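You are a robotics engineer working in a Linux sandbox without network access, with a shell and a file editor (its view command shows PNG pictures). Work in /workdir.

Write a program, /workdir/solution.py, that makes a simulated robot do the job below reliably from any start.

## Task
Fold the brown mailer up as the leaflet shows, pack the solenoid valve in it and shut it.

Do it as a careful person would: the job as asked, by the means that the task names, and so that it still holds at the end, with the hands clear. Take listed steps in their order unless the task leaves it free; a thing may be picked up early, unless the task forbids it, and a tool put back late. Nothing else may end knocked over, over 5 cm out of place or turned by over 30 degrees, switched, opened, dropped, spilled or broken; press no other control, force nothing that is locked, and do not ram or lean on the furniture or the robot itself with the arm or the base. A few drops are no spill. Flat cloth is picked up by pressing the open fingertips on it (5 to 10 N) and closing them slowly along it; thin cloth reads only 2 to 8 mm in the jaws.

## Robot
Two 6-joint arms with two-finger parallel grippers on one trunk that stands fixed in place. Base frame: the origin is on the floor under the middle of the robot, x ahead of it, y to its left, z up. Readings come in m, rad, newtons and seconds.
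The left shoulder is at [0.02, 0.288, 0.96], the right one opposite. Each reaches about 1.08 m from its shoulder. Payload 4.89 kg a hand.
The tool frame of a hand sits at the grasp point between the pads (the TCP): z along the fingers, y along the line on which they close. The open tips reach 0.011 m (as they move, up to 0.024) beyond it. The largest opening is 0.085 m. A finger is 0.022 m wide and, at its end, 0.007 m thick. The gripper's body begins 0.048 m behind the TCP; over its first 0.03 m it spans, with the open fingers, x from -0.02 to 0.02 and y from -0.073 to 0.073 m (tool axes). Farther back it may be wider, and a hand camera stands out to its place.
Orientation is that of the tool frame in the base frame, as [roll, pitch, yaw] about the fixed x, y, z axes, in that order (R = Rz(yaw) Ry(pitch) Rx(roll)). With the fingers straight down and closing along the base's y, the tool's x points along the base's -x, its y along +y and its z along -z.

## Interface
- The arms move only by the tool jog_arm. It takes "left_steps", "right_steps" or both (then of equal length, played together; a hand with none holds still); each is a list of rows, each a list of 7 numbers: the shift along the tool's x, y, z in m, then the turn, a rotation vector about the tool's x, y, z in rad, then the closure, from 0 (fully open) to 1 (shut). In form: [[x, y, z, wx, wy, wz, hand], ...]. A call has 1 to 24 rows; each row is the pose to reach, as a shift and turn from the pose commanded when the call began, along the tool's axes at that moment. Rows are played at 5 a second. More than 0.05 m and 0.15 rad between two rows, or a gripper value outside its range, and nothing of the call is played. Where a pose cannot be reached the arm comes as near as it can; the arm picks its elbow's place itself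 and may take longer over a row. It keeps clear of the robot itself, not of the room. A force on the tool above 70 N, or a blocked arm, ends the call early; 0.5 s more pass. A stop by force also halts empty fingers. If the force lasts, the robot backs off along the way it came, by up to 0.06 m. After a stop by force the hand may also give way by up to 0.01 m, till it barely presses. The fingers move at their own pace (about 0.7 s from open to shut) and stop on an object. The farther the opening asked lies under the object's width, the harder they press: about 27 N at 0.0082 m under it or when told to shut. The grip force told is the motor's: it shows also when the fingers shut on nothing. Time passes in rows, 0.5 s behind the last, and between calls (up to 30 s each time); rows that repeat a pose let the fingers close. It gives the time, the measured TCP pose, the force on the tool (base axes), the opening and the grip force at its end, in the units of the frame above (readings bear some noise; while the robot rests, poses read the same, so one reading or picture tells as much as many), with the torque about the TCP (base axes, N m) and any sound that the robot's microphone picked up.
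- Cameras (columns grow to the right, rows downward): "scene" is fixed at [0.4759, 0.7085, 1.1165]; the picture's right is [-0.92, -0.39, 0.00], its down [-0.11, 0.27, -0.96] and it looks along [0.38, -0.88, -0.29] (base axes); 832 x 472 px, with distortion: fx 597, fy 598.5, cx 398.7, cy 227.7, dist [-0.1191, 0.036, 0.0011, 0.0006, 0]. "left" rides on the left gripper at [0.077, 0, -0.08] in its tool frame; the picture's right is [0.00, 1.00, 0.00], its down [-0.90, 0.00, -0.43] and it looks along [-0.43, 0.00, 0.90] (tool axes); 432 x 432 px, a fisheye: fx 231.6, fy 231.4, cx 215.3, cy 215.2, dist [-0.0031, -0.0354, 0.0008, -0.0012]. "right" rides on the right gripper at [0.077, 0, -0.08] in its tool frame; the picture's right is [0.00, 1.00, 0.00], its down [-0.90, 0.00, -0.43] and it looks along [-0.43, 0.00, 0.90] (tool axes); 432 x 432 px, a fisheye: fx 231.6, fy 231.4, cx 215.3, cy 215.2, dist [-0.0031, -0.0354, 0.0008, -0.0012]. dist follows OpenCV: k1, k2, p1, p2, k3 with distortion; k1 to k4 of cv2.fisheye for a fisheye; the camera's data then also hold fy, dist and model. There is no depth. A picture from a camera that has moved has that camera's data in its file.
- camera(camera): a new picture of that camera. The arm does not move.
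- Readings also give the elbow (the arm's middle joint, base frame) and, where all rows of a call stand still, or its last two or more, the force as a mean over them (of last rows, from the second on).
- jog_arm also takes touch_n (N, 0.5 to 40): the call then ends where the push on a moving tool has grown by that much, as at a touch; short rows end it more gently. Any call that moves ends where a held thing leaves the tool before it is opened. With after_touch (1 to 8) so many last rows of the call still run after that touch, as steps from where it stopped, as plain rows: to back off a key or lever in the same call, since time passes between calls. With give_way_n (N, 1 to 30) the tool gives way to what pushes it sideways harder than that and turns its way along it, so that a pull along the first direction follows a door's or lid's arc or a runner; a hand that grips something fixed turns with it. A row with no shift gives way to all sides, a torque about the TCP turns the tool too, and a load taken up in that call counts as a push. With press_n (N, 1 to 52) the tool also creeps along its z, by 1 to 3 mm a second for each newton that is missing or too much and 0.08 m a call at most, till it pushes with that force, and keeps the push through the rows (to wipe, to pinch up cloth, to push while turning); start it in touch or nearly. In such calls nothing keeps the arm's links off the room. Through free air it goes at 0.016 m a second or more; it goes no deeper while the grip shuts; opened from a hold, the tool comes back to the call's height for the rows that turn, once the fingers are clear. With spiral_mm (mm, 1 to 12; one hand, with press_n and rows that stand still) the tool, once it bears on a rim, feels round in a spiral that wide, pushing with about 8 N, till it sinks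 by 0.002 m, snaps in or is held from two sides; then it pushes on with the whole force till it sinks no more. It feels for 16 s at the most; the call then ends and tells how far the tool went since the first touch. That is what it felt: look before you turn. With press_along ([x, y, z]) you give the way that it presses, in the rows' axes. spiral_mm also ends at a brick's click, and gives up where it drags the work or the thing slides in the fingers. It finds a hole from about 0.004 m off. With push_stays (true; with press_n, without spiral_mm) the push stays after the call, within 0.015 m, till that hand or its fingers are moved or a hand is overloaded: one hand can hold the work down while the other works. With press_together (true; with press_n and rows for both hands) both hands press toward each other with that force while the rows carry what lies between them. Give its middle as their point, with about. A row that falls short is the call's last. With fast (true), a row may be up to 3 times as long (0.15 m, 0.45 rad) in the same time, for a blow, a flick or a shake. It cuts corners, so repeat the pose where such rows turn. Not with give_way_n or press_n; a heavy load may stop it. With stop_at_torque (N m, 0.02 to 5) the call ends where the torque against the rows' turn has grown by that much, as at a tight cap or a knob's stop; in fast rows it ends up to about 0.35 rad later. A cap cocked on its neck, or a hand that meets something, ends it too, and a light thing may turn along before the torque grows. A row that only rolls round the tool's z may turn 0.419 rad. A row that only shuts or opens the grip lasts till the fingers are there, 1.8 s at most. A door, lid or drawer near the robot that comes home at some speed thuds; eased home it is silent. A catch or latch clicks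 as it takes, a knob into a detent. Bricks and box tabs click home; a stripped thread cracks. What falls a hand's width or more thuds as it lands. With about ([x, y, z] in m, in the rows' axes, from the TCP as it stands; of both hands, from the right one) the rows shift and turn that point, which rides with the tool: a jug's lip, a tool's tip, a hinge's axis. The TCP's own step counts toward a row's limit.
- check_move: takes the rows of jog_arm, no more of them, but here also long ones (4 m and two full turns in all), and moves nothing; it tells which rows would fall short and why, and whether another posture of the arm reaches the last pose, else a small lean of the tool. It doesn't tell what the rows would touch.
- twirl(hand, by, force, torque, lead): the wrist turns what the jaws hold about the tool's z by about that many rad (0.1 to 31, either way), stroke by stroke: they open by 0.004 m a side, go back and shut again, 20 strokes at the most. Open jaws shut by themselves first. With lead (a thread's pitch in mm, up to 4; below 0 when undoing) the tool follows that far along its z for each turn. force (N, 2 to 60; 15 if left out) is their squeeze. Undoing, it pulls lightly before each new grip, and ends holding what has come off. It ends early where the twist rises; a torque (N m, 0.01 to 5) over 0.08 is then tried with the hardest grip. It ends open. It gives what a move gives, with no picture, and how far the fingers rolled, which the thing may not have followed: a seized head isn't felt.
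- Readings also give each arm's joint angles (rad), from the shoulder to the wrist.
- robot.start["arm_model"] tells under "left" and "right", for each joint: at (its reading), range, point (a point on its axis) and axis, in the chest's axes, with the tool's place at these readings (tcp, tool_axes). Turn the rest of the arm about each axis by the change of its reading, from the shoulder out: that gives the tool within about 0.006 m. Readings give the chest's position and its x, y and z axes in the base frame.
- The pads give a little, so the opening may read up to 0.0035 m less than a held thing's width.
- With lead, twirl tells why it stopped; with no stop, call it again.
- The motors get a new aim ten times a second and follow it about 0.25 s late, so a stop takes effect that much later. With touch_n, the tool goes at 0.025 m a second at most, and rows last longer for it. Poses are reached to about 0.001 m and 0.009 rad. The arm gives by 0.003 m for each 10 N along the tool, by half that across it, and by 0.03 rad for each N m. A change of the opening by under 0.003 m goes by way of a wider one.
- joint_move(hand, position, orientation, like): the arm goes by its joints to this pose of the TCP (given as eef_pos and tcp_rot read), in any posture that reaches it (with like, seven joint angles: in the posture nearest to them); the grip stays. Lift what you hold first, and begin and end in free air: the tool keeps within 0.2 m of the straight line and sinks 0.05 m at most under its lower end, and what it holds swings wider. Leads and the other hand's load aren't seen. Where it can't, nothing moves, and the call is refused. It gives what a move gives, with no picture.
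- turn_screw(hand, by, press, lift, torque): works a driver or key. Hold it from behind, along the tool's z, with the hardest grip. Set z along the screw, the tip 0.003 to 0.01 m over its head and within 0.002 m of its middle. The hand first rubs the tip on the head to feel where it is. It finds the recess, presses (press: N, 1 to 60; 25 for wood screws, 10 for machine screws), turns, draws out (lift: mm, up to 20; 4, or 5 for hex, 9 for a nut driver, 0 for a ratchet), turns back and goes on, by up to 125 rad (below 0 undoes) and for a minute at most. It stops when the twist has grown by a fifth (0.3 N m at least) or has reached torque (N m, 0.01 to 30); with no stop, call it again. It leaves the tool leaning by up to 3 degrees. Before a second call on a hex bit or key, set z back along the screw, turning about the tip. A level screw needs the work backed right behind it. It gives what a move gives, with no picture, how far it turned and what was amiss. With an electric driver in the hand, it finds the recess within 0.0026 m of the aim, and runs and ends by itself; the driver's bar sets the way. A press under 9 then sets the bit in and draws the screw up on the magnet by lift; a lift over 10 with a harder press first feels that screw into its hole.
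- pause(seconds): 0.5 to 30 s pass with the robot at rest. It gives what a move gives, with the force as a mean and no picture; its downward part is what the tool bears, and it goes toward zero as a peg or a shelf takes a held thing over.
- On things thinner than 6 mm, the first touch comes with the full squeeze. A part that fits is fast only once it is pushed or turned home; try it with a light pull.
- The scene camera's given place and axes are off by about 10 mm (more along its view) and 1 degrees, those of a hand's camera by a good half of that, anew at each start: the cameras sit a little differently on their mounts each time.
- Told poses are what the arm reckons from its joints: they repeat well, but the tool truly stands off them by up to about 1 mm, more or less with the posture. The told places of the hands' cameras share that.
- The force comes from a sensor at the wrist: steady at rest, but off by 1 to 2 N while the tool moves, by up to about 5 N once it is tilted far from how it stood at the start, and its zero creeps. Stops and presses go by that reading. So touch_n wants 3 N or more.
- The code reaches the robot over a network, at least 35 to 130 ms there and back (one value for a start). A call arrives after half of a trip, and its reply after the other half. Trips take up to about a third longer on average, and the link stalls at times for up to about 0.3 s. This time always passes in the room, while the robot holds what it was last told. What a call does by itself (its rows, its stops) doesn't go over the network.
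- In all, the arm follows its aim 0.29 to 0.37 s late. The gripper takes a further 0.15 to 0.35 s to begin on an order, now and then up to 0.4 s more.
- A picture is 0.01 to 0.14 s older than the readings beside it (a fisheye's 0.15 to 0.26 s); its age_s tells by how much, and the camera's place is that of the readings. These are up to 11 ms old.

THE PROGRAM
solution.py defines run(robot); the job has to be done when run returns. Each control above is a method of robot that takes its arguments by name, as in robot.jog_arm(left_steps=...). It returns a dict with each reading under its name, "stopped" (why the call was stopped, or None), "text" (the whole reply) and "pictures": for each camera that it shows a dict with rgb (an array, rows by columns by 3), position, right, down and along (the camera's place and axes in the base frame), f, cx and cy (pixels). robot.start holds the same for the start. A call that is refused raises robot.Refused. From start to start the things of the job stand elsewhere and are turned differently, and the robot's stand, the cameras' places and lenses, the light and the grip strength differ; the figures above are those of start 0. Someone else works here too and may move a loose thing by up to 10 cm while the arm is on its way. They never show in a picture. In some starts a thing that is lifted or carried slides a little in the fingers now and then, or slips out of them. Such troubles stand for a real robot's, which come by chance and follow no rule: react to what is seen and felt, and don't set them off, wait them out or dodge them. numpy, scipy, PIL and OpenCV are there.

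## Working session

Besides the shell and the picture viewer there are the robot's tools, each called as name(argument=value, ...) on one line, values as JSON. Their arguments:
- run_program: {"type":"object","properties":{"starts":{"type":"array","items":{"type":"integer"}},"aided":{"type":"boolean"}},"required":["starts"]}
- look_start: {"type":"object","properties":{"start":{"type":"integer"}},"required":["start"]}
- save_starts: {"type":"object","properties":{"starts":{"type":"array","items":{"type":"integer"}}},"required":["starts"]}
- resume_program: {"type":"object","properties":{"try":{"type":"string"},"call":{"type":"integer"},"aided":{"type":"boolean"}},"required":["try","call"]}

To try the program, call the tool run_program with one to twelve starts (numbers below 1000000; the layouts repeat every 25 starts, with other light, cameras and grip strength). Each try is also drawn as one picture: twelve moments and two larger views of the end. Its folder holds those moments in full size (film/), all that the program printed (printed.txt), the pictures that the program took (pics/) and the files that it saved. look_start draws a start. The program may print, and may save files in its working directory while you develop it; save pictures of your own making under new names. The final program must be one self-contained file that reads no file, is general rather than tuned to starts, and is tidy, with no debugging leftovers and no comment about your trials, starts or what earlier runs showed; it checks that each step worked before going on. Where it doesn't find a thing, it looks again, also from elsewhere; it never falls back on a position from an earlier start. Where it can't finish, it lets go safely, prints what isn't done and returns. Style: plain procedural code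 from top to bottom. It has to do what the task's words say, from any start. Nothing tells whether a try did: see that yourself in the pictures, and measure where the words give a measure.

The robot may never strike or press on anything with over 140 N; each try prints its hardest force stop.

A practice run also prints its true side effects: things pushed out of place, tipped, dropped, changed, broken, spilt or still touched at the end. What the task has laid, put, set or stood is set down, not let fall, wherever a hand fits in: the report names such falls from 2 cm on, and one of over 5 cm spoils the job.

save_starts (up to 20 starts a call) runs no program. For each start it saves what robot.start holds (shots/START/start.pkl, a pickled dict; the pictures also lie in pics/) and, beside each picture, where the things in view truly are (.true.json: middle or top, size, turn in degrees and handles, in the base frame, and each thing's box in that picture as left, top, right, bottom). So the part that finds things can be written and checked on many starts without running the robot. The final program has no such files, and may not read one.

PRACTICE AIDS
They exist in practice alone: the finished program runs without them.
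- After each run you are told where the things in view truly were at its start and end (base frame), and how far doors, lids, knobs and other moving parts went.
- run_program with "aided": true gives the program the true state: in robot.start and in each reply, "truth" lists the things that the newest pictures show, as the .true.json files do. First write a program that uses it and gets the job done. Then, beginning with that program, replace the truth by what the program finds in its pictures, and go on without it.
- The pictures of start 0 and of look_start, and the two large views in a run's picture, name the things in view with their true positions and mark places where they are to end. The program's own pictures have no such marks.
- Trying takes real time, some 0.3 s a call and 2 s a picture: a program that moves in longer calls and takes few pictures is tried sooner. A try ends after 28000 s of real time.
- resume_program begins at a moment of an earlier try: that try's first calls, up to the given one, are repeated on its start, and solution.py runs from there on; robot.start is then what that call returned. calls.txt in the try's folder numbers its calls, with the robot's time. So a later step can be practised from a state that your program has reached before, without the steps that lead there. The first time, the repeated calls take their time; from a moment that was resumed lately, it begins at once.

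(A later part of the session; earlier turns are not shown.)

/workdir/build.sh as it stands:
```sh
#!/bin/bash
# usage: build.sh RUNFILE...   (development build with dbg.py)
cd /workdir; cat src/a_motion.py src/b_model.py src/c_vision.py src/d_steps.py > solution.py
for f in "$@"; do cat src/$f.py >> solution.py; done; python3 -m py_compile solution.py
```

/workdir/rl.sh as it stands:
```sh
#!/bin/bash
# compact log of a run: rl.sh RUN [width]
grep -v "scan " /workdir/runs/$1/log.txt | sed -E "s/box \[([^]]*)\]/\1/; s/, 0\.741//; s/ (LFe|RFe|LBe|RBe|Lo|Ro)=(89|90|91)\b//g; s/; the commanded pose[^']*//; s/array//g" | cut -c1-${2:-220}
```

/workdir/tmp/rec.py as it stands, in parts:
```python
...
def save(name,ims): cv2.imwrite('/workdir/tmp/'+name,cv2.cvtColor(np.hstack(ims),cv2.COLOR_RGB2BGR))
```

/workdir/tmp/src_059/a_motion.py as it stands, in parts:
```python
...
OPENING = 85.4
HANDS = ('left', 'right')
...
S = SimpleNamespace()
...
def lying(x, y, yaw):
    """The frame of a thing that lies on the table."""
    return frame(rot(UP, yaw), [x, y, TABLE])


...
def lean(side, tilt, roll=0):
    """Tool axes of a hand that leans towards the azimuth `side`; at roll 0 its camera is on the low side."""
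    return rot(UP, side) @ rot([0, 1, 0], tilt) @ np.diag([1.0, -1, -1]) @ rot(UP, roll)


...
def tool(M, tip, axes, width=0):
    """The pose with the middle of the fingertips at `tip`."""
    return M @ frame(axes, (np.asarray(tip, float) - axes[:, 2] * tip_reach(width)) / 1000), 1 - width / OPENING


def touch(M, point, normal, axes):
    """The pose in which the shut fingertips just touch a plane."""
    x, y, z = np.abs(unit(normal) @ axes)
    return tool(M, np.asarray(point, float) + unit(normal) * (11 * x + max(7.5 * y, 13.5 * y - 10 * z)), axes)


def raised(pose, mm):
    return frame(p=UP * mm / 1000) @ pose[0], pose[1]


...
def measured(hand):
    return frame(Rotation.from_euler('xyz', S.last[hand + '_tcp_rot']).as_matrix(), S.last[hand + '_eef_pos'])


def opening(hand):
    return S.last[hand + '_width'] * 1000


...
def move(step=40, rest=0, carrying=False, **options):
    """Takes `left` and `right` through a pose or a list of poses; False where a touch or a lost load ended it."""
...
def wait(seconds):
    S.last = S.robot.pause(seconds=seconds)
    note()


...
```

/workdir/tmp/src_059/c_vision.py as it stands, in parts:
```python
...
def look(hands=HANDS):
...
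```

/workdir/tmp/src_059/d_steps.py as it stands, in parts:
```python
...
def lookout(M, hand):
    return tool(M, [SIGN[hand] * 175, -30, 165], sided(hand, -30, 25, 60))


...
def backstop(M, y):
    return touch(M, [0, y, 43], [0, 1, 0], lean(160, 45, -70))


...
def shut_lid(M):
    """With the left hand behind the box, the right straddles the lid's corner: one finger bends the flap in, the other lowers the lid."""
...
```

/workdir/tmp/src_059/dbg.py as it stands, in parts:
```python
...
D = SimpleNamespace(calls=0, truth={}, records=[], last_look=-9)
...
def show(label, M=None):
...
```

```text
truly, at the start (base frame, m): brown mailer middle [0.767, 0.062, 0.741], turned -95.0 degrees; solenoid valve middle [0.727, -0.349, 0.753], turned -165.0 degrees; brown mailer inside top [0.771, 0.062, 0.743], turned -95.0 degrees; brown mailer left front ear middle [0.696, 0.182, 0.741], turned to -0.0 degrees (shut 90.0, open 0.0); brown mailer left inner wall middle [0.781, 0.244, 0.741], turned to 0.0 degrees (shut 90.0, open 0.0); brown mailer left wall top middle [0.779, 0.214, 0.741], turned to 0.0 degrees (shut 90.0, open 0.0); brown mailer left outer wall middle [0.776, 0.183, 0.741], turned to -0.0 degrees (shut 90.0, open 0.0); brown mailer front wall middle [0.686, 0.069, 0.741], turned to 0.0 degrees (shut 90.0, open 0.0); brown mailer left back ear middle [0.856, 0.169, 0.741], turned to 0.0 degrees (shut 90.0, open 0.0); brown mailer back wall middle [0.848, 0.056, 0.741], turned to -0.0 degrees (shut 90.0, open 0.0); brown mailer right front ear middle [0.678, -0.044, 0.741], turned to -0.0 degrees (shut 90.0, open 0.0); brown mailer right inner wall middle [0.752, -0.119, 0.741], turned to 0.0 degrees (shut 90.0, open 0.0); brown mailer left lid wing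 middle [0.936, 0.151, 0.741], turned to 0.0 degrees (shut 90.0, open 0.0)
truly, at the end (base frame, m): brown mailer left wall top middle [0.65, 0.092, 0.797], turned to 89.8 degrees (shut 90.0, open 0.0); brown mailer right wall top middle [0.654, -0.088, 0.797], turned to 88.4 degrees (shut 90.0, open 0.0); brown mailer left outer wall middle [0.65, 0.095, 0.769], turned to 89.5 degrees (shut 90.0, open 0.0); brown mailer right outer wall middle [0.654, -0.092, 0.769], turned to 89.5 degrees (shut 90.0, open 0.0); brown mailer left inner wall middle [0.65, 0.088, 0.77], turned to 89.4 degrees (shut 90.0, open 0.0); brown mailer right inner wall middle [0.654, -0.085, 0.77], turned to 90.8 degrees (shut 90.0, open 0.0); brown mailer lid middle [0.652, 0.002, 0.794], turned to 91.1 degrees (shut 90.0, open 0.0); brown mailer front wall middle [0.598, 0.001, 0.769], turned to 89.0 degrees (shut 90.0, open 0.0); brown mailer back wall middle [0.705, 0.003, 0.769], turned to 91.4 degrees (shut 90.0, open 0.0)
truly, parts that move: brown mailer left front ear turns from 90 (shut) to 0 (open) degrees: -0 at the start, -2.7 to 157.9 on the way, 89.5 at the end; brown mailer left inner wall turns from 90 (shut) to 0 (open) degrees: 0 at the start, 0 to 108.6 on the way, 89.4 at the end; brown mailer left wall top turns from 90 (shut) to 0 (open) degrees: 0 at the start, 0 to 97.5 on the way, 89.8 at the end; brown mailer left outer wall turns from 90 (shut) to 0 (open) degrees: -0 at the start, -0 to 90.5 on the way, 89.5 at the end; brown mailer front wall turns from 90 (shut) to 0 (open) degrees: 0 at the start, -1 to 135.9 on the way, 89 at the end; brown mailer left back ear turns from 90 (shut) to 0 (open) degrees: 0 at the start, -1 to 154.1 on the way, 89.5 at the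 end; brown mailer back wall turns from 90 (shut) to 0 (open) degrees: -0 at the start, -0.6 to 134.8 on the way, 91.4 at the end; brown mailer right front ear turns from 90 (shut) to 0 (open) degrees: -0 at the start, -2.7 to 158.9 on the way, 89.5 at the end
The mailer is folded, packed and shut.

start 219: the program ran to its end; ended at 469 s after 237 calls; force stops 0; side effects: none; picture: runs/060_start219/film.png
truly, at the start (base frame, m): brown mailer middle [0.808, 0.161, 0.742], turned -138.0 degrees; solenoid valve middle [0.864, -0.204, 0.753], turned 111.0 degrees; brown mailer inside top [0.811, 0.158, 0.743], turned -138.0 degrees; brown mailer front wall middle [0.754, 0.221, 0.742], turned to -0.0 degrees (shut 90.0, open 0.0); brown mailer right front ear middle [0.67, 0.144, 0.742], turned to -0.0 degrees (shut 90.0, open 0.0); brown mailer left front ear middle [0.838, 0.297, 0.742], turned to -0.0 degrees (shut 90.0, open 0.0); brown mailer right outer wall middle [0.719, 0.08, 0.742], turned to 0.0 degrees (shut 90.0, open 0.0); brown mailer right wall top middle [0.696, 0.059, 0.742], turned to 0.0 degrees (shut 90.0, open 0.0); brown mailer left outer wall middle [0.898, 0.243, 0.742], turned to -0.0 degrees (shut 90.0, open 0.0); brown mailer right inner wall middle [0.673, 0.039, 0.742], turned to 0.0 degrees (shut 90.0, open 0.0); brown mailer left wall top middle [0.921, 0.264, 0.742], turned to -0.0 degrees (shut 90.0, open 0.0); brown mailer back wall middle [0.863, 0.101, 0.742], turned to 0.0 degrees (shut 90.0, open 0.0); brown mailer left inner wall middle [0.943, 0.284, 0.742], turned to -0.0 degrees (shut 90.0, open 0.0); brown mailer right back ear middle [0.778, 0.026, 0.742], turned to 0.0 degrees (shut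 90.0, open 0.0); brown mailer left back ear middle [0.946, 0.179, 0.742], turned to 0.0 degrees (shut 90.0, open 0.0); brown mailer lid middle [0.917, 0.042, 0.742], turned to -0.0 degrees (shut 90.0, open 0.0)
truly, at the end (base frame, m): brown mailer left wall top middle [0.661, 0.143, 0.796], turned to 90.8 degrees (shut 90.0, open 0.0); brown mailer right wall top middle [0.673, -0.037, 0.797], turned to 89.0 degrees (shut 90.0, open 0.0); brown mailer left outer wall middle [0.661, 0.146, 0.769], turned to 89.5 degrees (shut 90.0, open 0.0); brown mailer right outer wall middle [0.674, -0.04, 0.769], turned to 89.5 degrees (shut 90.0, open 0.0); brown mailer right inner wall middle [0.673, -0.033, 0.77], turned to 90.3 degrees (shut 90.0, open 0.0); brown mailer left inner wall middle [0.662, 0.139, 0.769], turned to 88.4 degrees (shut 90.0, open 0.0); brown mailer lid middle [0.668, 0.053, 0.794], turned to 91.1 degrees (shut 90.0, open 0.0); brown mailer front wall middle [0.613, 0.049, 0.769], turned to 88.5 degrees (shut 90.0, open 0.0)
truly, parts that move: brown mailer front wall turns from 90 (shut) to 0 (open) degrees: -0 at the start, -1.1 to 135.5 on the way, 88.5 at the end; brown mailer right front ear turns from 90 (shut) to 0 (open) degrees: -0 at the start, -2.2 to 157.6 on the way, 89.5 at the end; brown mailer left front ear turns from 90 (shut) to 0 (open) degrees: -0 at the start, -2.2 to 157.2 on the way, 89.5 at the end; brown mailer right outer wall turns from 90 (shut) to 0 (open) degrees: 0 at the start, 0 to 90.5 on the way, 89.5 at the end; brown mailer right wall top turns from 90 (shut) to 0 (open) degrees: 0 at the start, -0.1 to 99.3 on the way, 89 at the end; brown mailer left outer wall turns from 90 (shut) to 0 (open) degrees: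 -0 at the start, -0 to 90.5 on the way, 89.5 at the end; brown mailer right inner wall turns from 90 (shut) to 0 (open) degrees: 0 at the start, 0 to 109.3 on the way, 90.3 at the end; brown mailer left wall top turns from 90 (shut) to 0 (open) degrees: -0 at the start, -0 to 99.4 on the way, 90.8 at the end
The mailer is folded, packed and shut.

start 220: the program ran to its end; ended at 456 s after 217 calls; force stops 0; side effects: none; picture: runs/060_start220/film.png
truly, at the start (base frame, m): brown mailer middle [0.707, 0.059, 0.741], turned -68.0 degrees; solenoid valve middle [0.829, -0.222, 0.753], turned -43.0 degrees; brown mailer inside top [0.711, 0.061, 0.743], turned -68.0 degrees; brown mailer left front ear middle [0.59, 0.135, 0.741], turned to -0.0 degrees (shut 90.0, open 0.0); brown mailer left inner wall middle [0.639, 0.228, 0.741], turned to 0.0 degrees (shut 90.0, open 0.0); brown mailer left wall top middle [0.65, 0.2, 0.741], turned to 0.0 degrees (shut 90.0, open 0.0); brown mailer left outer wall middle [0.662, 0.172, 0.741], turned to -0.0 degrees (shut 90.0, open 0.0); brown mailer right front ear middle [0.676, -0.076, 0.741], turned to -0.0 degrees (shut 90.0, open 0.0); brown mailer front wall middle [0.632, 0.029, 0.741], turned to 0.0 degrees (shut 90.0, open 0.0); brown mailer left back ear middle [0.739, 0.195, 0.741], turned to 0.0 degrees (shut 90.0, open 0.0); brown mailer right inner wall middle [0.776, -0.11, 0.741], turned to 0.0 degrees (shut 90.0, open 0.0); brown mailer right wall top middle [0.764, -0.081, 0.741], turned to 0.0 degrees (shut 90.0, open 0.0); brown mailer right outer wall middle [0.753, -0.053, 0.741], turned to -0.0 degrees (shut 90.0, open 0.0); brown mailer back wall middle [0.783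, 0.09, 0.741], turned to -0.0 degrees (shut 90.0, open 0.0); brown mailer left lid wing middle [0.82, 0.215, 0.741], turned to 0.0 degrees (shut 90.0, open 0.0); brown mailer lid middle [0.857, 0.12, 0.741], turned to -0.0 degrees (shut 90.0, open 0.0)
truly, at the end (base frame, m): brown mailer left wall top middle [0.651, 0.091, 0.797], turned to 90.4 degrees (shut 90.0, open 0.0); brown mailer right wall top middle [0.657, -0.089, 0.797], turned to 88.4 degrees (shut 90.0, open 0.0); brown mailer right front ear middle [0.624, -0.091, 0.77], turned to 89.5 degrees (shut 90.0, open 0.0); brown mailer left front ear middle [0.617, 0.09, 0.77], turned to 89.4 degrees (shut 90.0, open 0.0); brown mailer left outer wall middle [0.65, 0.094, 0.769], turned to 89.5 degrees (shut 90.0, open 0.0); brown mailer right outer wall middle [0.658, -0.093, 0.769], turned to 89.5 degrees (shut 90.0, open 0.0); brown mailer left inner wall middle [0.651, 0.087, 0.769], turned to 88.8 degrees (shut 90.0, open 0.0); brown mailer right inner wall middle [0.657, -0.086, 0.77], turned to 90.8 degrees (shut 90.0, open 0.0); brown mailer lid middle [0.654, 0.001, 0.794], turned to 91.1 degrees (shut 90.0, open 0.0); brown mailer front wall middle [0.597, -0.001, 0.769], turned to 83.9 degrees (shut 90.0, open 0.0); brown mailer tuck flap middle [0.603, -0.001, 0.768], turned to 88.2 degrees (shut 90.0, open 0.0)
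truly, parts that move: brown mailer left front ear turns from 90 (shut) to 0 (open) degrees: -0 at the start, -0.2 to 154.9 on the way, 89.4 at the end; brown mailer left inner wall turns from 90 (shut) to 0 (open) degrees: 0 at the start, 0 to 109.5 on the way, 88.8 at the end; brown mailer left wall top turns from 90 (shut) to 0 (open) degrees: 0 at the start, 0 to 99.4 on the way, 90.4 at the end; brown mailer left outer wall turns from 90 (shut) to 0 (open) degrees: -0 at the start, -0 to 90.5 on the way, 89.5 at the end; brown mailer right front ear turns from 90 (shut) to 0 (open) degrees: -0 at the start, -0.2 to 158.4 on the way, 89.5 at the end; brown mailer front wall turns from 90 (shut) to 0 (open) degrees: 0 at the start, -0.9 to 134.2 on the way, 83.9 at the end; brown mailer left back ear turns from 90 (shut) to 0 (open) degrees: 0 at the start, -2 to 153.8 on the way, 89.5 at the end; brown mailer right inner wall turns from 90 (shut) to 0 (open) degrees: 0 at the start, 0 to 104.3 on the way, 90.8 at the end
The mailer is folded, packed and shut.

start 221: the program ran to its end; ended at 461 s after 233 calls; force stops 0; side effects: none; picture: runs/060_start221/film.png
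truly, at the start (base frame, m): brown mailer middle [0.771, 0.131, 0.741], turned -99.0 degrees; solenoid valve middle [0.97, -0.105, 0.753], turned -163.0 degrees; brown mailer inside top [0.775, 0.13, 0.743], turned -99.0 degrees; brown mailer left front ear middle [0.711, 0.256, 0.741], turned to -0.0 degrees (shut 90.0, open 0.0); brown mailer left inner wall middle [0.801, 0.31, 0.741], turned to 0.0 degrees (shut 90.0, open 0.0); brown mailer left wall top middle [0.796, 0.28, 0.741], turned to 0.0 degrees (shut 90.0, open 0.0); brown mailer left outer wall middle [0.791, 0.25, 0.741], turned to -0.0 degrees (shut 90.0, open 0.0); brown mailer front wall middle [0.691, 0.144, 0.741], turned to 0.0 degrees (shut 90.0, open 0.0); brown mailer left back ear middle [0.869, 0.229, 0.741], turned to 0.0 degrees (shut 90.0, open 0.0); brown mailer right front ear middle [0.673, 0.032, 0.741], turned to -0.0 degrees (shut 90.0, open 0.0); brown mailer right inner wall middle [0.741, -0.049, 0.741], turned to 0.0 degrees (shut 90.0, open 0.0); brown mailer right wall top middle [0.746, -0.019, 0.741], turned to 0.0 degrees (shut 90.0, open 0.0); brown mailer right outer wall middle [0.751, 0.011, 0.741], turned to -0.0 degrees (shut 90.0, open 0.0); brown mailer back wall middle [0.852, 0.117, 0.741], turned to -0.0 degrees (shut 90.0, open 0.0); brown mailer left lid wing middle [0.948, 0.204, 0.741], turned to 0.0 degrees (shut 90.0, open 0.0)
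truly, at the end (base frame, m): brown mailer right wall top middle [0.658, -0.088, 0.797], turned to 89.2 degrees (shut 90.0, open 0.0); brown mailer left wall top middle [0.649, 0.092, 0.796], turned to 90.9 degrees (shut 90.0, open 0.0); brown mailer right outer wall middle [0.658, -0.092, 0.769], turned to 89.5 degrees (shut 90.0, open 0.0); brown mailer left outer wall middle [0.649, 0.095, 0.769], turned to 89.5 degrees (shut 90.0, open 0.0); brown mailer right lid wing middle [0.658, -0.078, 0.774], turned to 95.7 degrees (shut 90.0, open 0.0); brown mailer right inner wall middle [0.658, -0.085, 0.77], turned to 90.0 degrees (shut 90.0, open 0.0); brown mailer left inner wall middle [0.65, 0.088, 0.769], turned to 88.4 degrees (shut 90.0, open 0.0); brown mailer lid middle [0.654, 0.002, 0.794], turned to 91.1 degrees (shut 90.0, open 0.0); brown mailer front wall middle [0.599, -0.001, 0.769], turned to 89.0 degrees (shut 90.0, open 0.0); brown mailer tuck flap middle [0.602, -0.001, 0.768], turned to 88.4 degrees (shut 90.0, open 0.0)
truly, parts that move: brown mailer left front ear turns from 90 (shut) to 0 (open) degrees: -0 at the start, -0 to 156.8 on the way, 89.5 at the end; brown mailer left inner wall turns from 90 (shut) to 0 (open) degrees: 0 at the start, 0 to 99.9 on the way, 88.4 at the end; brown mailer left wall top turns from 90 (shut) to 0 (open) degrees: 0 at the start, 0 to 99.3 on the way, 90.9 at the end; brown mailer left outer wall turns from 90 (shut) to 0 (open) degrees: -0 at the start, -0 to 90.5 on the way, 89.5 at the end; brown mailer front wall turns from 90 (shut) to 0 (open) degrees: 0 at the start, -1.1 to 133.9 on the way, 89 at the end; brown mailer left back ear turns from 90 (shut) to 0 (open) degrees: 0 at the start,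 -0.8 to 151.9 on the way, 89.5 at the end; brown mailer right front ear turns from 90 (shut) to 0 (open) degrees: -0 at the start, -0 to 158.8 on the way, 89.5 at the end; brown mailer right inner wall turns from 90 (shut) to 0 (open) degrees: 0 at the start, 0 to 100.6 on the way, 90 at the end
The mailer is folded, packed and shut.

start 222: the program ran to its end; ended at 478 s after 234 calls; force stops 0; side effects: none; picture: runs/060_start222/film.png
truly, at the start (base frame, m): brown mailer middle [0.784, -0.099, 0.741], turned -24.0 degrees; solenoid valve middle [0.823, -0.304, 0.753], turned 131.0 degrees; brown mailer inside top [0.786, -0.096, 0.743], turned -24.0 degrees; brown mailer left lid wing middle [0.757, 0.09, 0.741], turned to 0.0 degrees (shut 90.0, open 0.0); brown mailer front wall middle [0.751, -0.174, 0.741], turned to 0.0 degrees (shut 90.0, open 0.0); brown mailer left back ear middle [0.713, 0.02, 0.741], turned to 0.0 degrees (shut 90.0, open 0.0); brown mailer left front ear middle [0.648, -0.126, 0.741], turned to -0.0 degrees (shut 90.0, open 0.0); brown mailer left inner wall middle [0.618, -0.025, 0.741], turned to 0.0 degrees (shut 90.0, open 0.0); brown mailer right front ear middle [0.855, -0.219, 0.741], turned to -0.0 degrees (shut 90.0, open 0.0); brown mailer left wall top middle [0.646, -0.038, 0.741], turned to 0.0 degrees (shut 90.0, open 0.0); brown mailer left outer wall middle [0.674, -0.05, 0.741], turned to -0.0 degrees (shut 90.0, open 0.0); brown mailer tuck flap middle [0.881, 0.118, 0.741], turned to -0.0 degrees (shut 90.0, open 0.0); brown mailer lid middle [0.85, 0.048, 0.741], turned to -0.0 degrees (shut 90.0, open 0.0)
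truly, at the end (base frame, m): brown mailer middle [0.651, 0.001, 0.741], turned -86.0 degrees; brown mailer left wall top middle [0.644, 0.091, 0.797], turned to 90.1 degrees (shut 90.0, open 0.0); brown mailer right wall top middle [0.658, -0.089, 0.797], turned to 89.3 degrees (shut 90.0, open 0.0); brown mailer left outer wall middle [0.644, 0.095, 0.769], turned to 89.5 degrees (shut 90.0, open 0.0); brown mailer right outer wall middle [0.658, -0.092, 0.769], turned to 89.5 degrees (shut 90.0, open 0.0); brown mailer left lid wing middle [0.645, 0.082, 0.774], turned to 93.9 degrees (shut 90.0, open 0.0); brown mailer left inner wall middle [0.644, 0.088, 0.769], turned to 89.1 degrees (shut 90.0, open 0.0); brown mailer right inner wall middle [0.657, -0.085, 0.77], turned to 89.9 degrees (shut 90.0, open 0.0); brown mailer lid middle [0.651, 0.001, 0.794], turned to 91.1 degrees (shut 90.0, open 0.0); brown mailer front wall middle [0.596, -0.003, 0.769], turned to 88.1 degrees (shut 90.0, open 0.0); brown mailer tuck flap middle [0.599, -0.002, 0.768], turned to 88.4 degrees (shut 90.0, open 0.0); brown mailer back wall middle [0.704, 0.005, 0.769], turned to 91.4 degrees (shut 90.0, open 0.0)
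truly, parts that move: brown mailer left lid wing turns from 90 (shut) to 0 (open) degrees: 0 at the start, -4.4 to 162.3 on the way, 93.9 at the end; brown mailer front wall turns from 90 (shut) to 0 (open) degrees: 0 at the start, -0.9 to 133.3 on the way, 88.1 at the end; brown mailer left back ear turns from 90 (shut) to 0 (open) degrees: 0 at the start, -0.2 to 153.6 on the way, 89.5 at the end; brown mailer left front ear turns from 90 (shut) to 0 (open) degrees: -0 at the start, -0 to 157.3 on the way, 89.4 at the end; brown mailer left inner wall turns from 90 (shut) to 0 (open) degrees: 0 at the start, -0.1 to 108.8 on the way, 89.1 at the end; brown mailer right front ear turns from 90 (shut) to 0 (open) degrees: -0 at the start, -0 to 157.3 on the way, 89.4 at the end; brown mailer left wall top turns from 90 (shut) to 0 (open) degrees: 0 at the start, -0.1 to 99.3 on the way, 90.1 at the end; brown mailer left outer wall turns from 90 (shut) to 0 (open) degrees: -0 at the start, -0 to 90.5 on the way, 89.5 at the end
The mailer is folded, packed and shut.

start 223: the program ran to its end; ended at 502 s after 248 calls; force stops 0; side effects: none; picture: runs/060_start223/film.png
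truly, at the start (base frame, m): brown mailer middle [0.789, -0.123, 0.741], turned 32.0 degrees; solenoid valve middle [0.818, -0.279, 0.753], turned 75.0 degrees; brown mailer inside top [0.787, -0.12, 0.743], turned 32.0 degrees; brown mailer tuck flap middle [0.664, 0.079, 0.741], turned to -0.0 degrees (shut 90.0, open 0.0); brown mailer left lid wing middle [0.617, -0.039, 0.741], turned to 0.0 degrees (shut 90.0, open 0.0); brown mailer lid middle [0.704, 0.014, 0.741], turned to -0.0 degrees (shut 90.0, open 0.0); brown mailer left front ear middle [0.735, -0.251, 0.741], turned to -0.0 degrees (shut 90.0, open 0.0); brown mailer left inner wall middle [0.634, -0.219, 0.741], turned to 0.0 degrees (shut 90.0, open 0.0); brown mailer left wall top middle [0.66, -0.203, 0.741], turned to 0.0 degrees (shut 90.0, open 0.0); brown mailer left outer wall middle [0.686, -0.187, 0.741], turned to -0.0 degrees (shut 90.0, open 0.0); brown mailer left back ear middle [0.65, -0.115, 0.741], turned to 0.0 degrees (shut 90.0, open 0.0); brown mailer right lid wing middle [0.79, 0.068, 0.741], turned to 0.0 degrees (shut 90.0, open 0.0); brown mailer back wall middle [0.746, -0.054, 0.741], turned to -0.0 degrees (shut 90.0, open 0.0); brown mailer front wall middle [0.832, -0.192, 0.741], turned to 0.0 degrees (shut 90.0, open 0.0); brown mailer right back ear middle [0.843, 0.005, 0.741], turned to 0.0 degrees (shut 90.0, open 0.0)
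truly, at the end (base frame, m): brown mailer right wall top middle [0.657, -0.087, 0.797], turned to 87.7 degrees (shut 90.0, open 0.0); brown mailer left wall top middle [0.655, 0.094, 0.797], turned to 90.2 degrees (shut 90.0, open 0.0); brown mailer right outer wall middle [0.657, -0.09, 0.769], turned to 89.5 degrees (shut 90.0, open 0.0); brown mailer left outer wall middle [0.655, 0.097, 0.769], turned to 89.5 degrees (shut 90.0, open 0.0); brown mailer right inner wall middle [0.657, -0.083, 0.77], turned to 91.6 degrees (shut 90.0, open 0.0); brown mailer left inner wall middle [0.655, 0.09, 0.769], turned to 89.1 degrees (shut 90.0, open 0.0); brown mailer lid middle [0.656, 0.003, 0.794], turned to 91.1 degrees (shut 90.0, open 0.0); brown mailer front wall middle [0.601, 0.003, 0.769], turned to 88.6 degrees (shut 90.0, open 0.0); brown mailer back wall middle [0.709, 0.004, 0.769], turned to 91.4 degrees (shut 90.0, open 0.0)
truly, parts that move: brown mailer tuck flap turns from 90 (shut) to 0 (open) degrees: -0 at the start, -1.2 to 120.8 on the way, 88.4 at the end; brown mailer left lid wing turns from 90 (shut) to 0 (open) degrees: 0 at the start, 0 to 163.8 on the way, 94.9 at the end; brown mailer lid turns from 90 (shut) to 0 (open) degrees: -0 at the start, -9.3 to 91.2 on the way, 91.1 at the end; brown mailer left front ear turns from 90 (shut) to 0 (open) degrees: -0 at the start, -0.1 to 155.1 on the way, 89.5 at the end; brown mailer left inner wall turns from 90 (shut) to 0 (open) degrees: 0 at the start, 0 to 108.2 on the way, 89.1 at the end; brown mailer left wall top turns from 90 (shut) to 0 (open) degrees: 0 at the start, 0 to 99.3 on the way, 90.2 at the end; brown mailer left outer wall turns from 90 (shut) to 0 (open) degrees: -0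 at the start, -0 to 90.5 on the way, 89.5 at the end; brown mailer left back ear turns from 90 (shut) to 0 (open) degrees: 0 at the start, -1.4 to 152.8 on the way, 89.5 at the end
The mailer is folded, packed and shut.
```

```bash
cd /workdir && python3 sheet.py 060 && python3 - <<'EOF'
from PIL import Image, ImageDraw
import glob, os
d='runs/060_start220'
L=sorted(glob.glob(d+'/pics/*_left.png'))[-5:]; R=sorted(glob.glob(d+'/pics/*_right.png'))[-5:]
im=Image.new('RGB',(1600,640))
for r,row in enumerate((L,R)):
    for i,p in enumerate(row):
        im.paste(Image.open(p).crop((60,40,380,360)),(320*i,320*r)); ImageDraw.Draw(im).text((320*i+4,320*r+4),os.path.basename(p),fill='yellow')
im.save('tmp/ep.png')
EOF
```

```text
runs/060_start212 ['214'] The mailer is folded, packed and shut.
runs/060_start213 ['220'] The mailer is folded, packed and shut.
runs/060_start214 ['198'] The mailer is folded, packed and shut.
runs/060_start215 ['252'] The mailer is folded, packed and shut.
runs/060_start216 ['199'] The mailer is folded, packed and shut.
runs/060_start217 ['218'] The mailer is folded, packed and shut.
runs/060_start218 ['211'] The mailer is folded, packed and shut.
runs/060_start219 ['188', '222'] The mailer is folded, packed and shut.
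runs/060_start220 ['201'] The mailer is folded, packed and shut.
runs/060_start221 ['219'] The mailer is folded, packed and shut.
runs/060_start222 ['218'] The mailer is folded, packed and shut.
runs/060_start223 ['236'] The mailer is folded, packed and shut.
```

View /workdir/tmp/sheet_060.png

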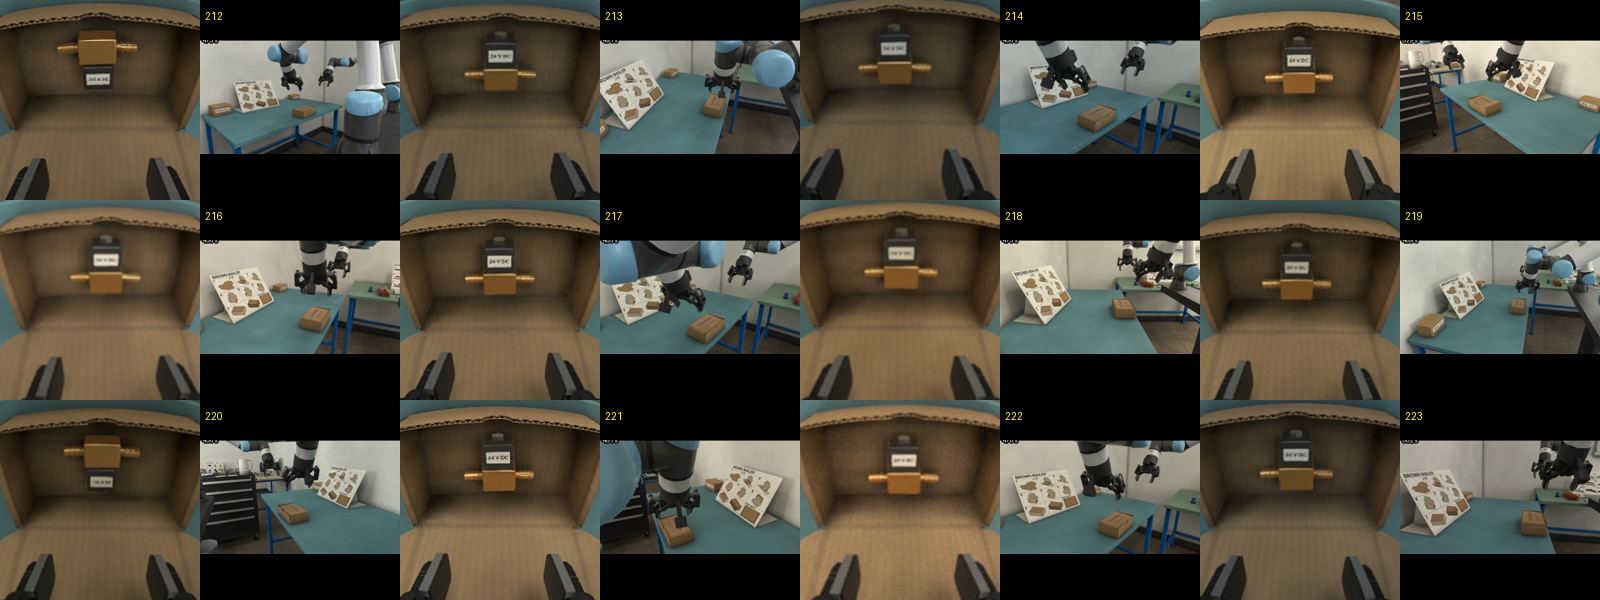

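View /workdir/tmp/ep.png

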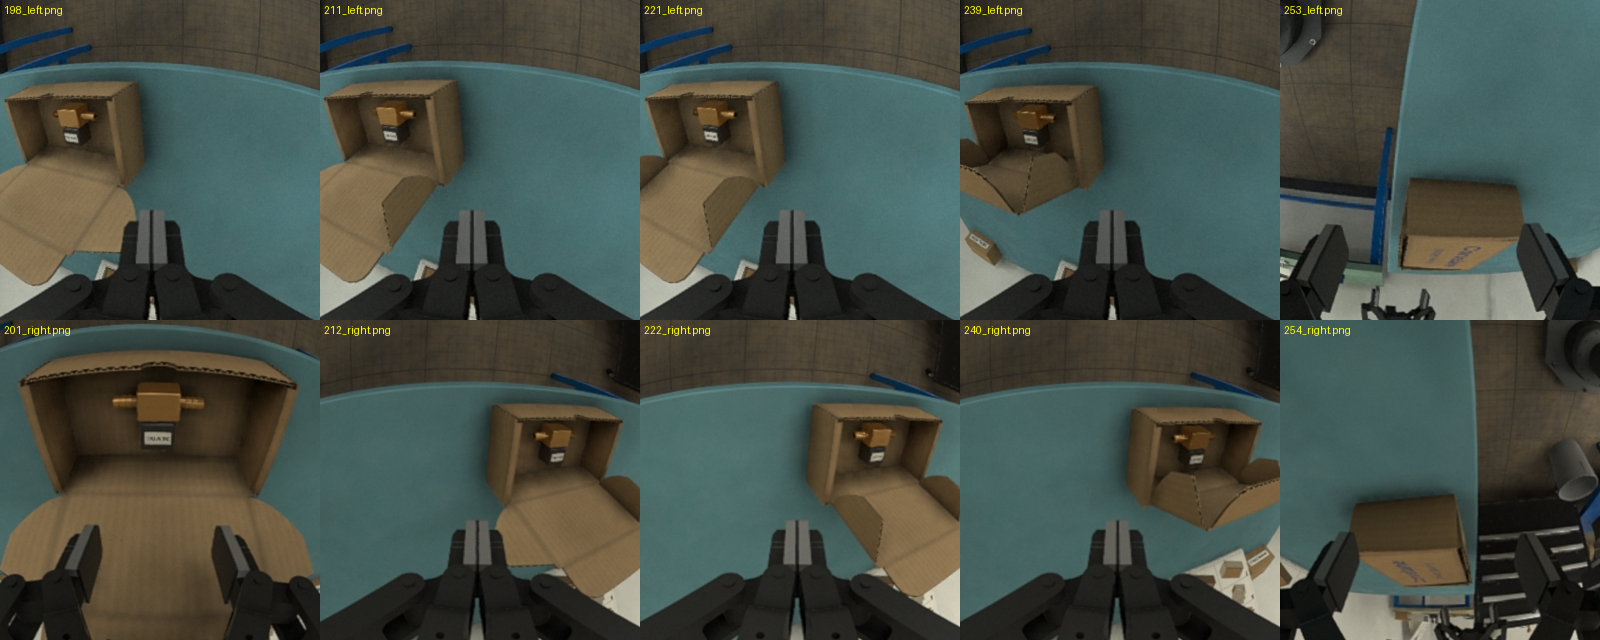

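```bash
cd /workdir && cat res.py; tail -32 runs/060_start220/calls.txt | tr '\n' ';'; grep -h -E "tucked:|shut:" runs/057_*/log.txt | sed -E 's/box \[[^]]*\]//; s/ (LFe|RFe|LBe|RBe|Lo|Ro|Lt|Rt|Li|Ri)=[0-9]+//g' | cut -c1-200
```

```text
#!/usr/bin/env python3
# usage: res.py RUN CALL < steps   builds solution.py that resumes with the state of RUN just after CALL
import sys, pickle, subprocess, textwrap, numpy as np, glob
run, call = sys.argv[1], int(sys.argv[2])
recs = pickle.load(open(f'/workdir/runs/{run}/records.pkl', 'rb'))
r = next((r for r in recs if r['call'] > call), recs[-1])
body = sys.stdin.read()
src = f'''

def run(robot):
    S.robot, S.clicks, S.carrying, S.fold = robot, 0, False, { {k: round(float(v), 1) for k, v in r['fold'].items()} }
    D.calls = {call}
    wait(0.5)
    S.aim = {{hand: (measured(hand), 1 if opening(hand) < 1 else 1 - opening(hand) / OPENING) for hand in HANDS}}
    S.mounts = {{h: np.array(v) for h, v in { {h: np.round(v, 3).tolist() for h, v in r['mounts'].items()} }.items()}}
    S.mailer, S.edge, S.views = np.array({r['mailer'].tolist()}), {r['edge']}, []
    try:
{textwrap.indent(body, ' ' * 8)}
        print('finished')
    except (Failed, robot.Refused) as trouble:
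        print('Not done', trouble)
'''
open('/workdir/src/r.py', 'w').write(src)
subprocess.run(['./build.sh', 'e_run', 'r', 'dbg'], cwd='/workdir')
186 383.4 s jog_arm;187 385.1 s jog_arm;188 387.3 s jog_arm;189 389.3 s jog_arm;190 392.8 s jog_arm;191 395.4 s pause;192 396.6 s jog_arm;193 397.9 s jog_arm;194 399.5 s jog_arm;195 401.5 s jog_arm;196 404.0 s pause;197 405.6 s jog_arm;198 411.2 s jog_arm;199 412.4 s jog_arm;200 412.4 s camera;201 412.5 s camera;202 417.7 s jog_arm;203 419.1 s jog_arm;204 424.4 s jog_arm;205 427.1 s jog_arm;206 430.1 s jog_arm;207 435.6 s pause;208 436.7 s jog_arm;209 437.7 s jog_arm;210 442.5 s jog_arm;211 448.0 s pause;212 451.0 s jog_arm;213 451.1 s camera;214 451.2 s camera;215 453.4 s jog_arm;216 455.0 s jog_arm;217 456.3 s jog_arm;[207 419s] tucked:  y-90 F=89 B=91 lid=60 tuck=112 Lw=95 Rw=94 | l 0,64,44.0 F1,3,2 w0 | r 1,-26,77.9 F2,-1,3 w45
[210 428s] shut:  y-90 F=89 B=91 lid=91 tuck=88 Lw=95 Rw=94 VALVE [0.0, 0.0, 16.0] t0 | l 0,64,44.0 F1,0,1 w0 | r 0,-36,55.0 F1,-2,13 w45
[201 424s] tucked:  y-90 F=89 B=91 lid=63 tuck=110 Lw=95 Rw=95 | l -1,65,43.9 F-1,3,1 w0 | r 0,-26,74.9 F-2,-3,2 w45
[204 434s] shut:  y-90 F=89 B=91 lid=91 tuck=88 Lw=95 Rw=95 VALVE [-1.0, 1.0, 16.0] t0 | l -0,64,43.7 F-2,-0,1 w0 | r 1,-35,54.2 F1,-2,13 w45
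[211 423s] tucked:  y-78 F=89 B=91 lid=66 tuck=112 Lw=94 Rw=95 | l -0,64,43.1 F0,4,0 w0 | r 1,-27,76.7 F0,-4,3 w44
[214 433s] shut:  y-78 F=89 B=91 lid=91 tuck=88 Lw=94 Rw=95 VALVE [-1.0, 1.0, 16.0] t0 | l -0,63,43.1 F0,1,-0 w0 | r 0,-36,54.0 F0,-2,11 w45
[202 429s] tucked:  y-91 F=89 B=91 lid=61 tuck=110 Lw=95 Rw=93 | l -1,65,42.6 F-1,2,1 w0 | r 0,-26,76.9 F0,-2,3 w45
[205 439s] shut:  y-91 F=89 B=91 lid=91 tuck=88 Lw=95 Rw=93 VALVE [-0.0, -4.0, 16.0] t0 | l -0,64,42.5 F-1,-0,1 w0 | r 0,-36,54.5 F2,-2,11 w46
[249 483s] tucked:  y-87 F=88 B=91 lid=62 tuck=113 Lw=93 Rw=95 | l -0,64,43.7 F-0,1,1 w0 | r -0,-26,75.3 F-1,-1,3 w44
[252 493s] shut:  y-87 F=88 B=91 lid=91 tuck=89 Lw=93 Rw=95 VALVE [0.0, -3.0, 16.0] t0 | l -0,63,43.4 F0,-1,0 w0 | r -0,-36,55.4 F1,-1,12 w44
[202 408s] tucked:  y-89 F=89 B=91 lid=69 tuck=108 Lw=95 Rw=94 | l -0,65,42.7 F3,1,1 w0 | r 0,-28,74.3 F1,-3,4 w44
[205 417s] shut:  y-89 F=89 B=91 lid=91 tuck=88 Lw=95 Rw=94 VALVE [0.0, 1.0, 16.0] t0 | l -0,64,42.4 F3,-2,-0 w0 | r 0,-36,54.3 F2,-3,13 w45
[209 434s] tucked:  y-88 F=89 B=91 lid=69 tuck=109 Lw=94 Rw=94 | l -0,65,43.9 F-2,1,-1 w0 | r -1,-27,74.4 F-0,-2,3 w45
[212 443s] shut:  y-88 F=89 B=91 lid=91 tuck=88 Lw=94 Rw=94 VALVE [-0.0, -1.0, 16.0] t0 | l 0,64,43.5 F-2,-1,-1 w0 | r -0,-35,54.0 F-0,-0,12 w45
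[242 473s] tucked:  y-87 F=87 B=91 lid=62 tuck=108 Lw=96 Rw=93 | l -1,65,42.8 F0,3,1 w0 | r -0,-27,76.6 F-2,-3,2 w45
[245 483s] shut:  y-87 F=87 B=91 lid=91 tuck=88 Lw=96 Rw=93 VALVE [-1.0, -1.0, 16.0] t0 | l -1,64,42.7 F-0,-0,1 w0 | r -0,-36,53.9 F2,-3,11 w46
```

```bash
cd /workdir && cat > src/r.py <<'EOF'


def square_front(M):
    at = lambda y: touch(M, [0, y, 46], [0, -1, 0], lean(-90, 35))
    move(left=[tool(M, [-140, 90, 90], lean(160, 45, -70)), backstop(M, 80), backstop(M, 62)], right=[raised(at(-80), 70), at(-80), at(-66)])
    move(left=backstop(M, 54), step=5)
    show('backed', M)
    for y in (-60, -57, -55, -53, -51, -49):
        move(right=at(y), rest=3)
        show('push %d' % y, M)
    move(left=backstop(M, 80), right=at(-80))
    wait(3)
    show('free', M)


def run(robot):
    S.robot, S.clicks, S.carrying, S.fold = robot, 0, False, {}
    wait(0.5)
    S.aim = {hand: (measured(hand), 1 if opening(hand) < 1 else 1 - opening(hand) / OPENING) for hand in HANDS}
    S.mounts = {h: np.zeros(6) for h in HANDS}
    S.edge = 0.57
    look()
    t = D.truth
    a, b = (np.array(t[f'brown mailer {s} outer wall']['pivot']) for s in HANDS)
    S.mailer = M = lying(*((a + b) / 2)[:2], np.degrees(np.arctan2(*(b - a)[1::-1])))
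    show('start', M)
    shut_lid(M)
    show('after', M)
    square_front(M)
    move(left=[raised(backstop(M, 80), 80), lookout(M, 'left')], right=[raised(S.aim['right'], 80), lookout(M, 'right')])
    look()
    show('end', M)
EOF
./build.sh e_run r dbg
```

```text
(no output)
```

resume_program(try="060_start220", call=201, aided=true)

```text
start 220: the program ran to its end; ended at 468 s after 25 calls; force stops 0; side effects: none; picture: runs/061_start220/film.png
truly, at the start (base frame, m): brown mailer middle [0.707, 0.059, 0.741], turned -68.0 degrees; solenoid valve middle [0.829, -0.222, 0.753], turned -43.0 degrees; brown mailer inside top [0.711, 0.061, 0.743], turned -68.0 degrees; brown mailer left front ear middle [0.59, 0.135, 0.741], turned to -0.0 degrees (shut 90.0, open 0.0); brown mailer left inner wall middle [0.639, 0.228, 0.741], turned to 0.0 degrees (shut 90.0, open 0.0); brown mailer left wall top middle [0.65, 0.2, 0.741], turned to 0.0 degrees (shut 90.0, open 0.0); brown mailer left outer wall middle [0.662, 0.172, 0.741], turned to -0.0 degrees (shut 90.0, open 0.0); brown mailer right front ear middle [0.676, -0.076, 0.741], turned to -0.0 degrees (shut 90.0, open 0.0); brown mailer front wall middle [0.632, 0.029, 0.741], turned to 0.0 degrees (shut 90.0, open 0.0); brown mailer left back ear middle [0.739, 0.195, 0.741], turned to 0.0 degrees (shut 90.0, open 0.0); brown mailer right inner wall middle [0.776, -0.11, 0.741], turned to 0.0 degrees (shut 90.0, open 0.0); brown mailer right wall top middle [0.764, -0.081, 0.741], turned to 0.0 degrees (shut 90.0, open 0.0); brown mailer right outer wall middle [0.753, -0.053, 0.741], turned to -0.0 degrees (shut 90.0, open 0.0); brown mailer back wall middle [0.783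, 0.09, 0.741], turned to -0.0 degrees (shut 90.0, open 0.0); brown mailer left lid wing middle [0.82, 0.215, 0.741], turned to 0.0 degrees (shut 90.0, open 0.0); brown mailer lid middle [0.857, 0.12, 0.741], turned to -0.0 degrees (shut 90.0, open 0.0)
truly, at the end (base frame, m): brown mailer right wall top middle [0.665, -0.089, 0.797], turned to 88.4 degrees (shut 90.0, open 0.0); brown mailer left wall top middle [0.66, 0.091, 0.797], turned to 90.4 degrees (shut 90.0, open 0.0); brown mailer right outer wall middle [0.665, -0.092, 0.769], turned to 89.5 degrees (shut 90.0, open 0.0); brown mailer left outer wall middle [0.66, 0.095, 0.769], turned to 89.5 degrees (shut 90.0, open 0.0); brown mailer right lid wing middle [0.665, -0.079, 0.774], turned to 94.2 degrees (shut 90.0, open 0.0); brown mailer left lid wing middle [0.661, 0.081, 0.774], turned to 95.0 degrees (shut 90.0, open 0.0); brown mailer right inner wall middle [0.665, -0.085, 0.77], turned to 90.8 degrees (shut 90.0, open 0.0); brown mailer left inner wall middle [0.66, 0.088, 0.769], turned to 88.8 degrees (shut 90.0, open 0.0); brown mailer lid middle [0.663, 0.001, 0.794], turned to 91.1 degrees (shut 90.0, open 0.0); brown mailer front wall middle [0.608, 0.0, 0.769], turned to 88.6 degrees (shut 90.0, open 0.0); brown mailer tuck flap middle [0.611, 0.0, 0.768], turned to 88.4 degrees (shut 90.0, open 0.0)
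truly, parts that move: brown mailer left front ear turns from 90 (shut) to 0 (open) degrees: -0 at the start, -0.2 to 154.9 on the way, 89.5 at the end; brown mailer left inner wall turns from 90 (shut) to 0 (open) degrees: 0 at the start, 0 to 109.5 on the way, 88.8 at the end; brown mailer left wall top turns from 90 (shut) to 0 (open) degrees: 0 at the start, 0 to 99.4 on the way, 90.4 at the end; brown mailer left outer wall turns from 90 (shut) to 0 (open) degrees: -0 at the start, -0 to 90.5 on the way, 89.5 at the end; brown mailer right front ear turns from 90 (shut) to 0 (open) degrees: -0 at the start, -0.2 to 158.4 on the way, 89.5 at the end; brown mailer front wall turns from 90 (shut) to 0 (open) degrees: 0 at the start, -0.9 to 134.2 on the way, 88.6 at the end; brown mailer left back ear turns from 90 (shut) to 0 (open) degrees: 0 at the start, -2 to 153.8 on the way, 89.5 at the end; brown mailer right inner wall turns from 90 (shut) to 0 (open) degrees: 0 at the start, 0 to 104.3 on the way, 90.8 at the end
```

```bash
cd /workdir && ./rl.sh 061_start220 260
```

```text
[3 414s] start: 0.66, 0.001 y-89 tuck=53 Lt=90 Li=89 Rt=88 Ri=91 Lw=95 Rw=94
[6 425s] tucked: 0.659, 0.001 y-89 F=89 B=91 lid=62 tuck=109 Lt=90 Li=89 Rt=88 Lw=95 Rw=94 | l -1,64,43.5 F2,2,-0 w0 | r 0,-27,76.5 F-2,-2,3 w45
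[9 436s] shut: 0.654, 0.001 y-89 F=89 B=91 lid=91 tuck=89 Lt=90 Li=89 Rt=88 Ri=91 Lw=95 Rw=94 VALVE [-1.0, -4.0, 16.0] t0 | l -1,64,43.4 F2,-1,-0 w0 | r 0,-37,55.8 F1,-1,11 w45
[12 447s] after: 0.654, 0.001 y-89 lid=91 Lt=90 Li=89 Rt=88 Ri=91 Lw=95 Rw=94
[14 451s] backed: 0.654, 0.001 y-89 F=89 B=91 lid=91 tuck=89 Lt=90 Li=89 Lw=95 Rw=94 | l -0,68,43.3 F2,-0,-1 w0 | r -1,-75,45.8 F-0,-1,1 w0
[15 453s] push -60: 0.654, 0.001 y-89 F=89 B=91 lid=91 tuck=89 Lt=90 Li=89 Rt=88 Lw=95 Rw=94 | l -0,68,43.4 F2,-0,-0 w0 | r 0,-69,45.8 F-1,-1,0 w0
[16 454s] push -57: 0.655, 0.001 y-89 F=89 B=91 lid=91 tuck=89 Lt=90 Li=89 Rt=88 Lw=95 Rw=94 | l -0,68,43.5 F2,-0,-0 w0 | r -0,-66,46.0 F-1,-1,1 w0
[17 456s] push -55: 0.657, 0.001 y-88 F=89 B=91 lid=91 tuck=88 Lt=90 Li=89 Rt=88 Lw=95 Rw=94 | l -0,68,43.4 F2,-0,-0 w0 | r -0,-64,46.2 F-1,-1,0 w0
[18 458s] push -53: 0.659, 0.001 y-88 F=89 B=91 lid=91 tuck=88 Lt=90 Li=89 Rt=88 Lw=95 Rw=94 | l -0,68,43.4 F2,-0,-0 w0 | r -0,-62,46.2 F-1,-2,1 w0
[19 459s] push -51: 0.661, 0.001 y-88 F=89 B=91 lid=91 tuck=88 Lt=90 Li=89 Rt=88 Lw=95 Rw=94 | l -0,68,43.4 F2,-0,-0 w0 | r -0,-60,46.2 F-1,-1,0 w0
[20 461s] push -49: 0.662, 0.001 y-88 F=89 B=91 lid=91 tuck=88 Lt=90 Li=89 Rt=88 Lw=95 Rw=94 | l -0,68,43.5 F2,-1,-0 w0 | r -0,-59,45.8 F-1,-2,1 w0
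[22 465s] free: 0.662, 0.001 y-88 F=89 B=91 lid=91 tuck=88 Lt=90 Li=89 Lw=95 Rw=94 | l -1,94,43.2 F2,-1,-0 w0 | r -0,-90,46.1 F-0,-0,0 w0
[25 468s] end: 0.662, 0.001 y-88 lid=91 Lt=90 Li=89 Rt=88 Ri=91 Lw=95 Rw=94
```

```bash
cd /workdir && cat > src/r.py <<'EOF'


def square_front(M):
    at = lambda y: touch(M, [0, y, 46], [0, -1, 0], lean(-90, 35))
    move(left=[tool(M, [-140, 90, 90], lean(160, 45, -70)), backstop(M, 80), backstop(M, 62)], right=[raised(at(-80), 70), at(-80), at(-66)])
    move(left=backstop(M, 50), step=5)
    show('backed', M)
    for y in (-60, -57, -55, -53, -51, -49, -47, -45):
        move(right=at(y), rest=3)
        show('push %d' % y, M)
    move(left=backstop(M, 80), right=at(-80))
    wait(3)
    show('free', M)


def run(robot):
    S.robot, S.clicks, S.carrying, S.fold = robot, 0, False, {}
    wait(0.5)
    S.aim = {hand: (measured(hand), 1 if opening(hand) < 1 else 1 - opening(hand) / OPENING) for hand in HANDS}
    S.mounts = {h: np.zeros(6) for h in HANDS}
    S.edge = 0.57
    look()
    t = D.truth
    a, b = (np.array(t[f'brown mailer {s} outer wall']['pivot']) for s in HANDS)
    S.mailer = M = lying(*((a + b) / 2)[:2], np.degrees(np.arctan2(*(b - a)[1::-1])))
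    show('start', M)
    square_front(M)
    move(left=[raised(backstop(M, 80), 80), lookout(M, 'left')], right=[raised(S.aim['right'], 80), lookout(M, 'right')])
    look()
    show('end', M)
EOF
./build.sh e_run r dbg
```

```text
(no output)
```

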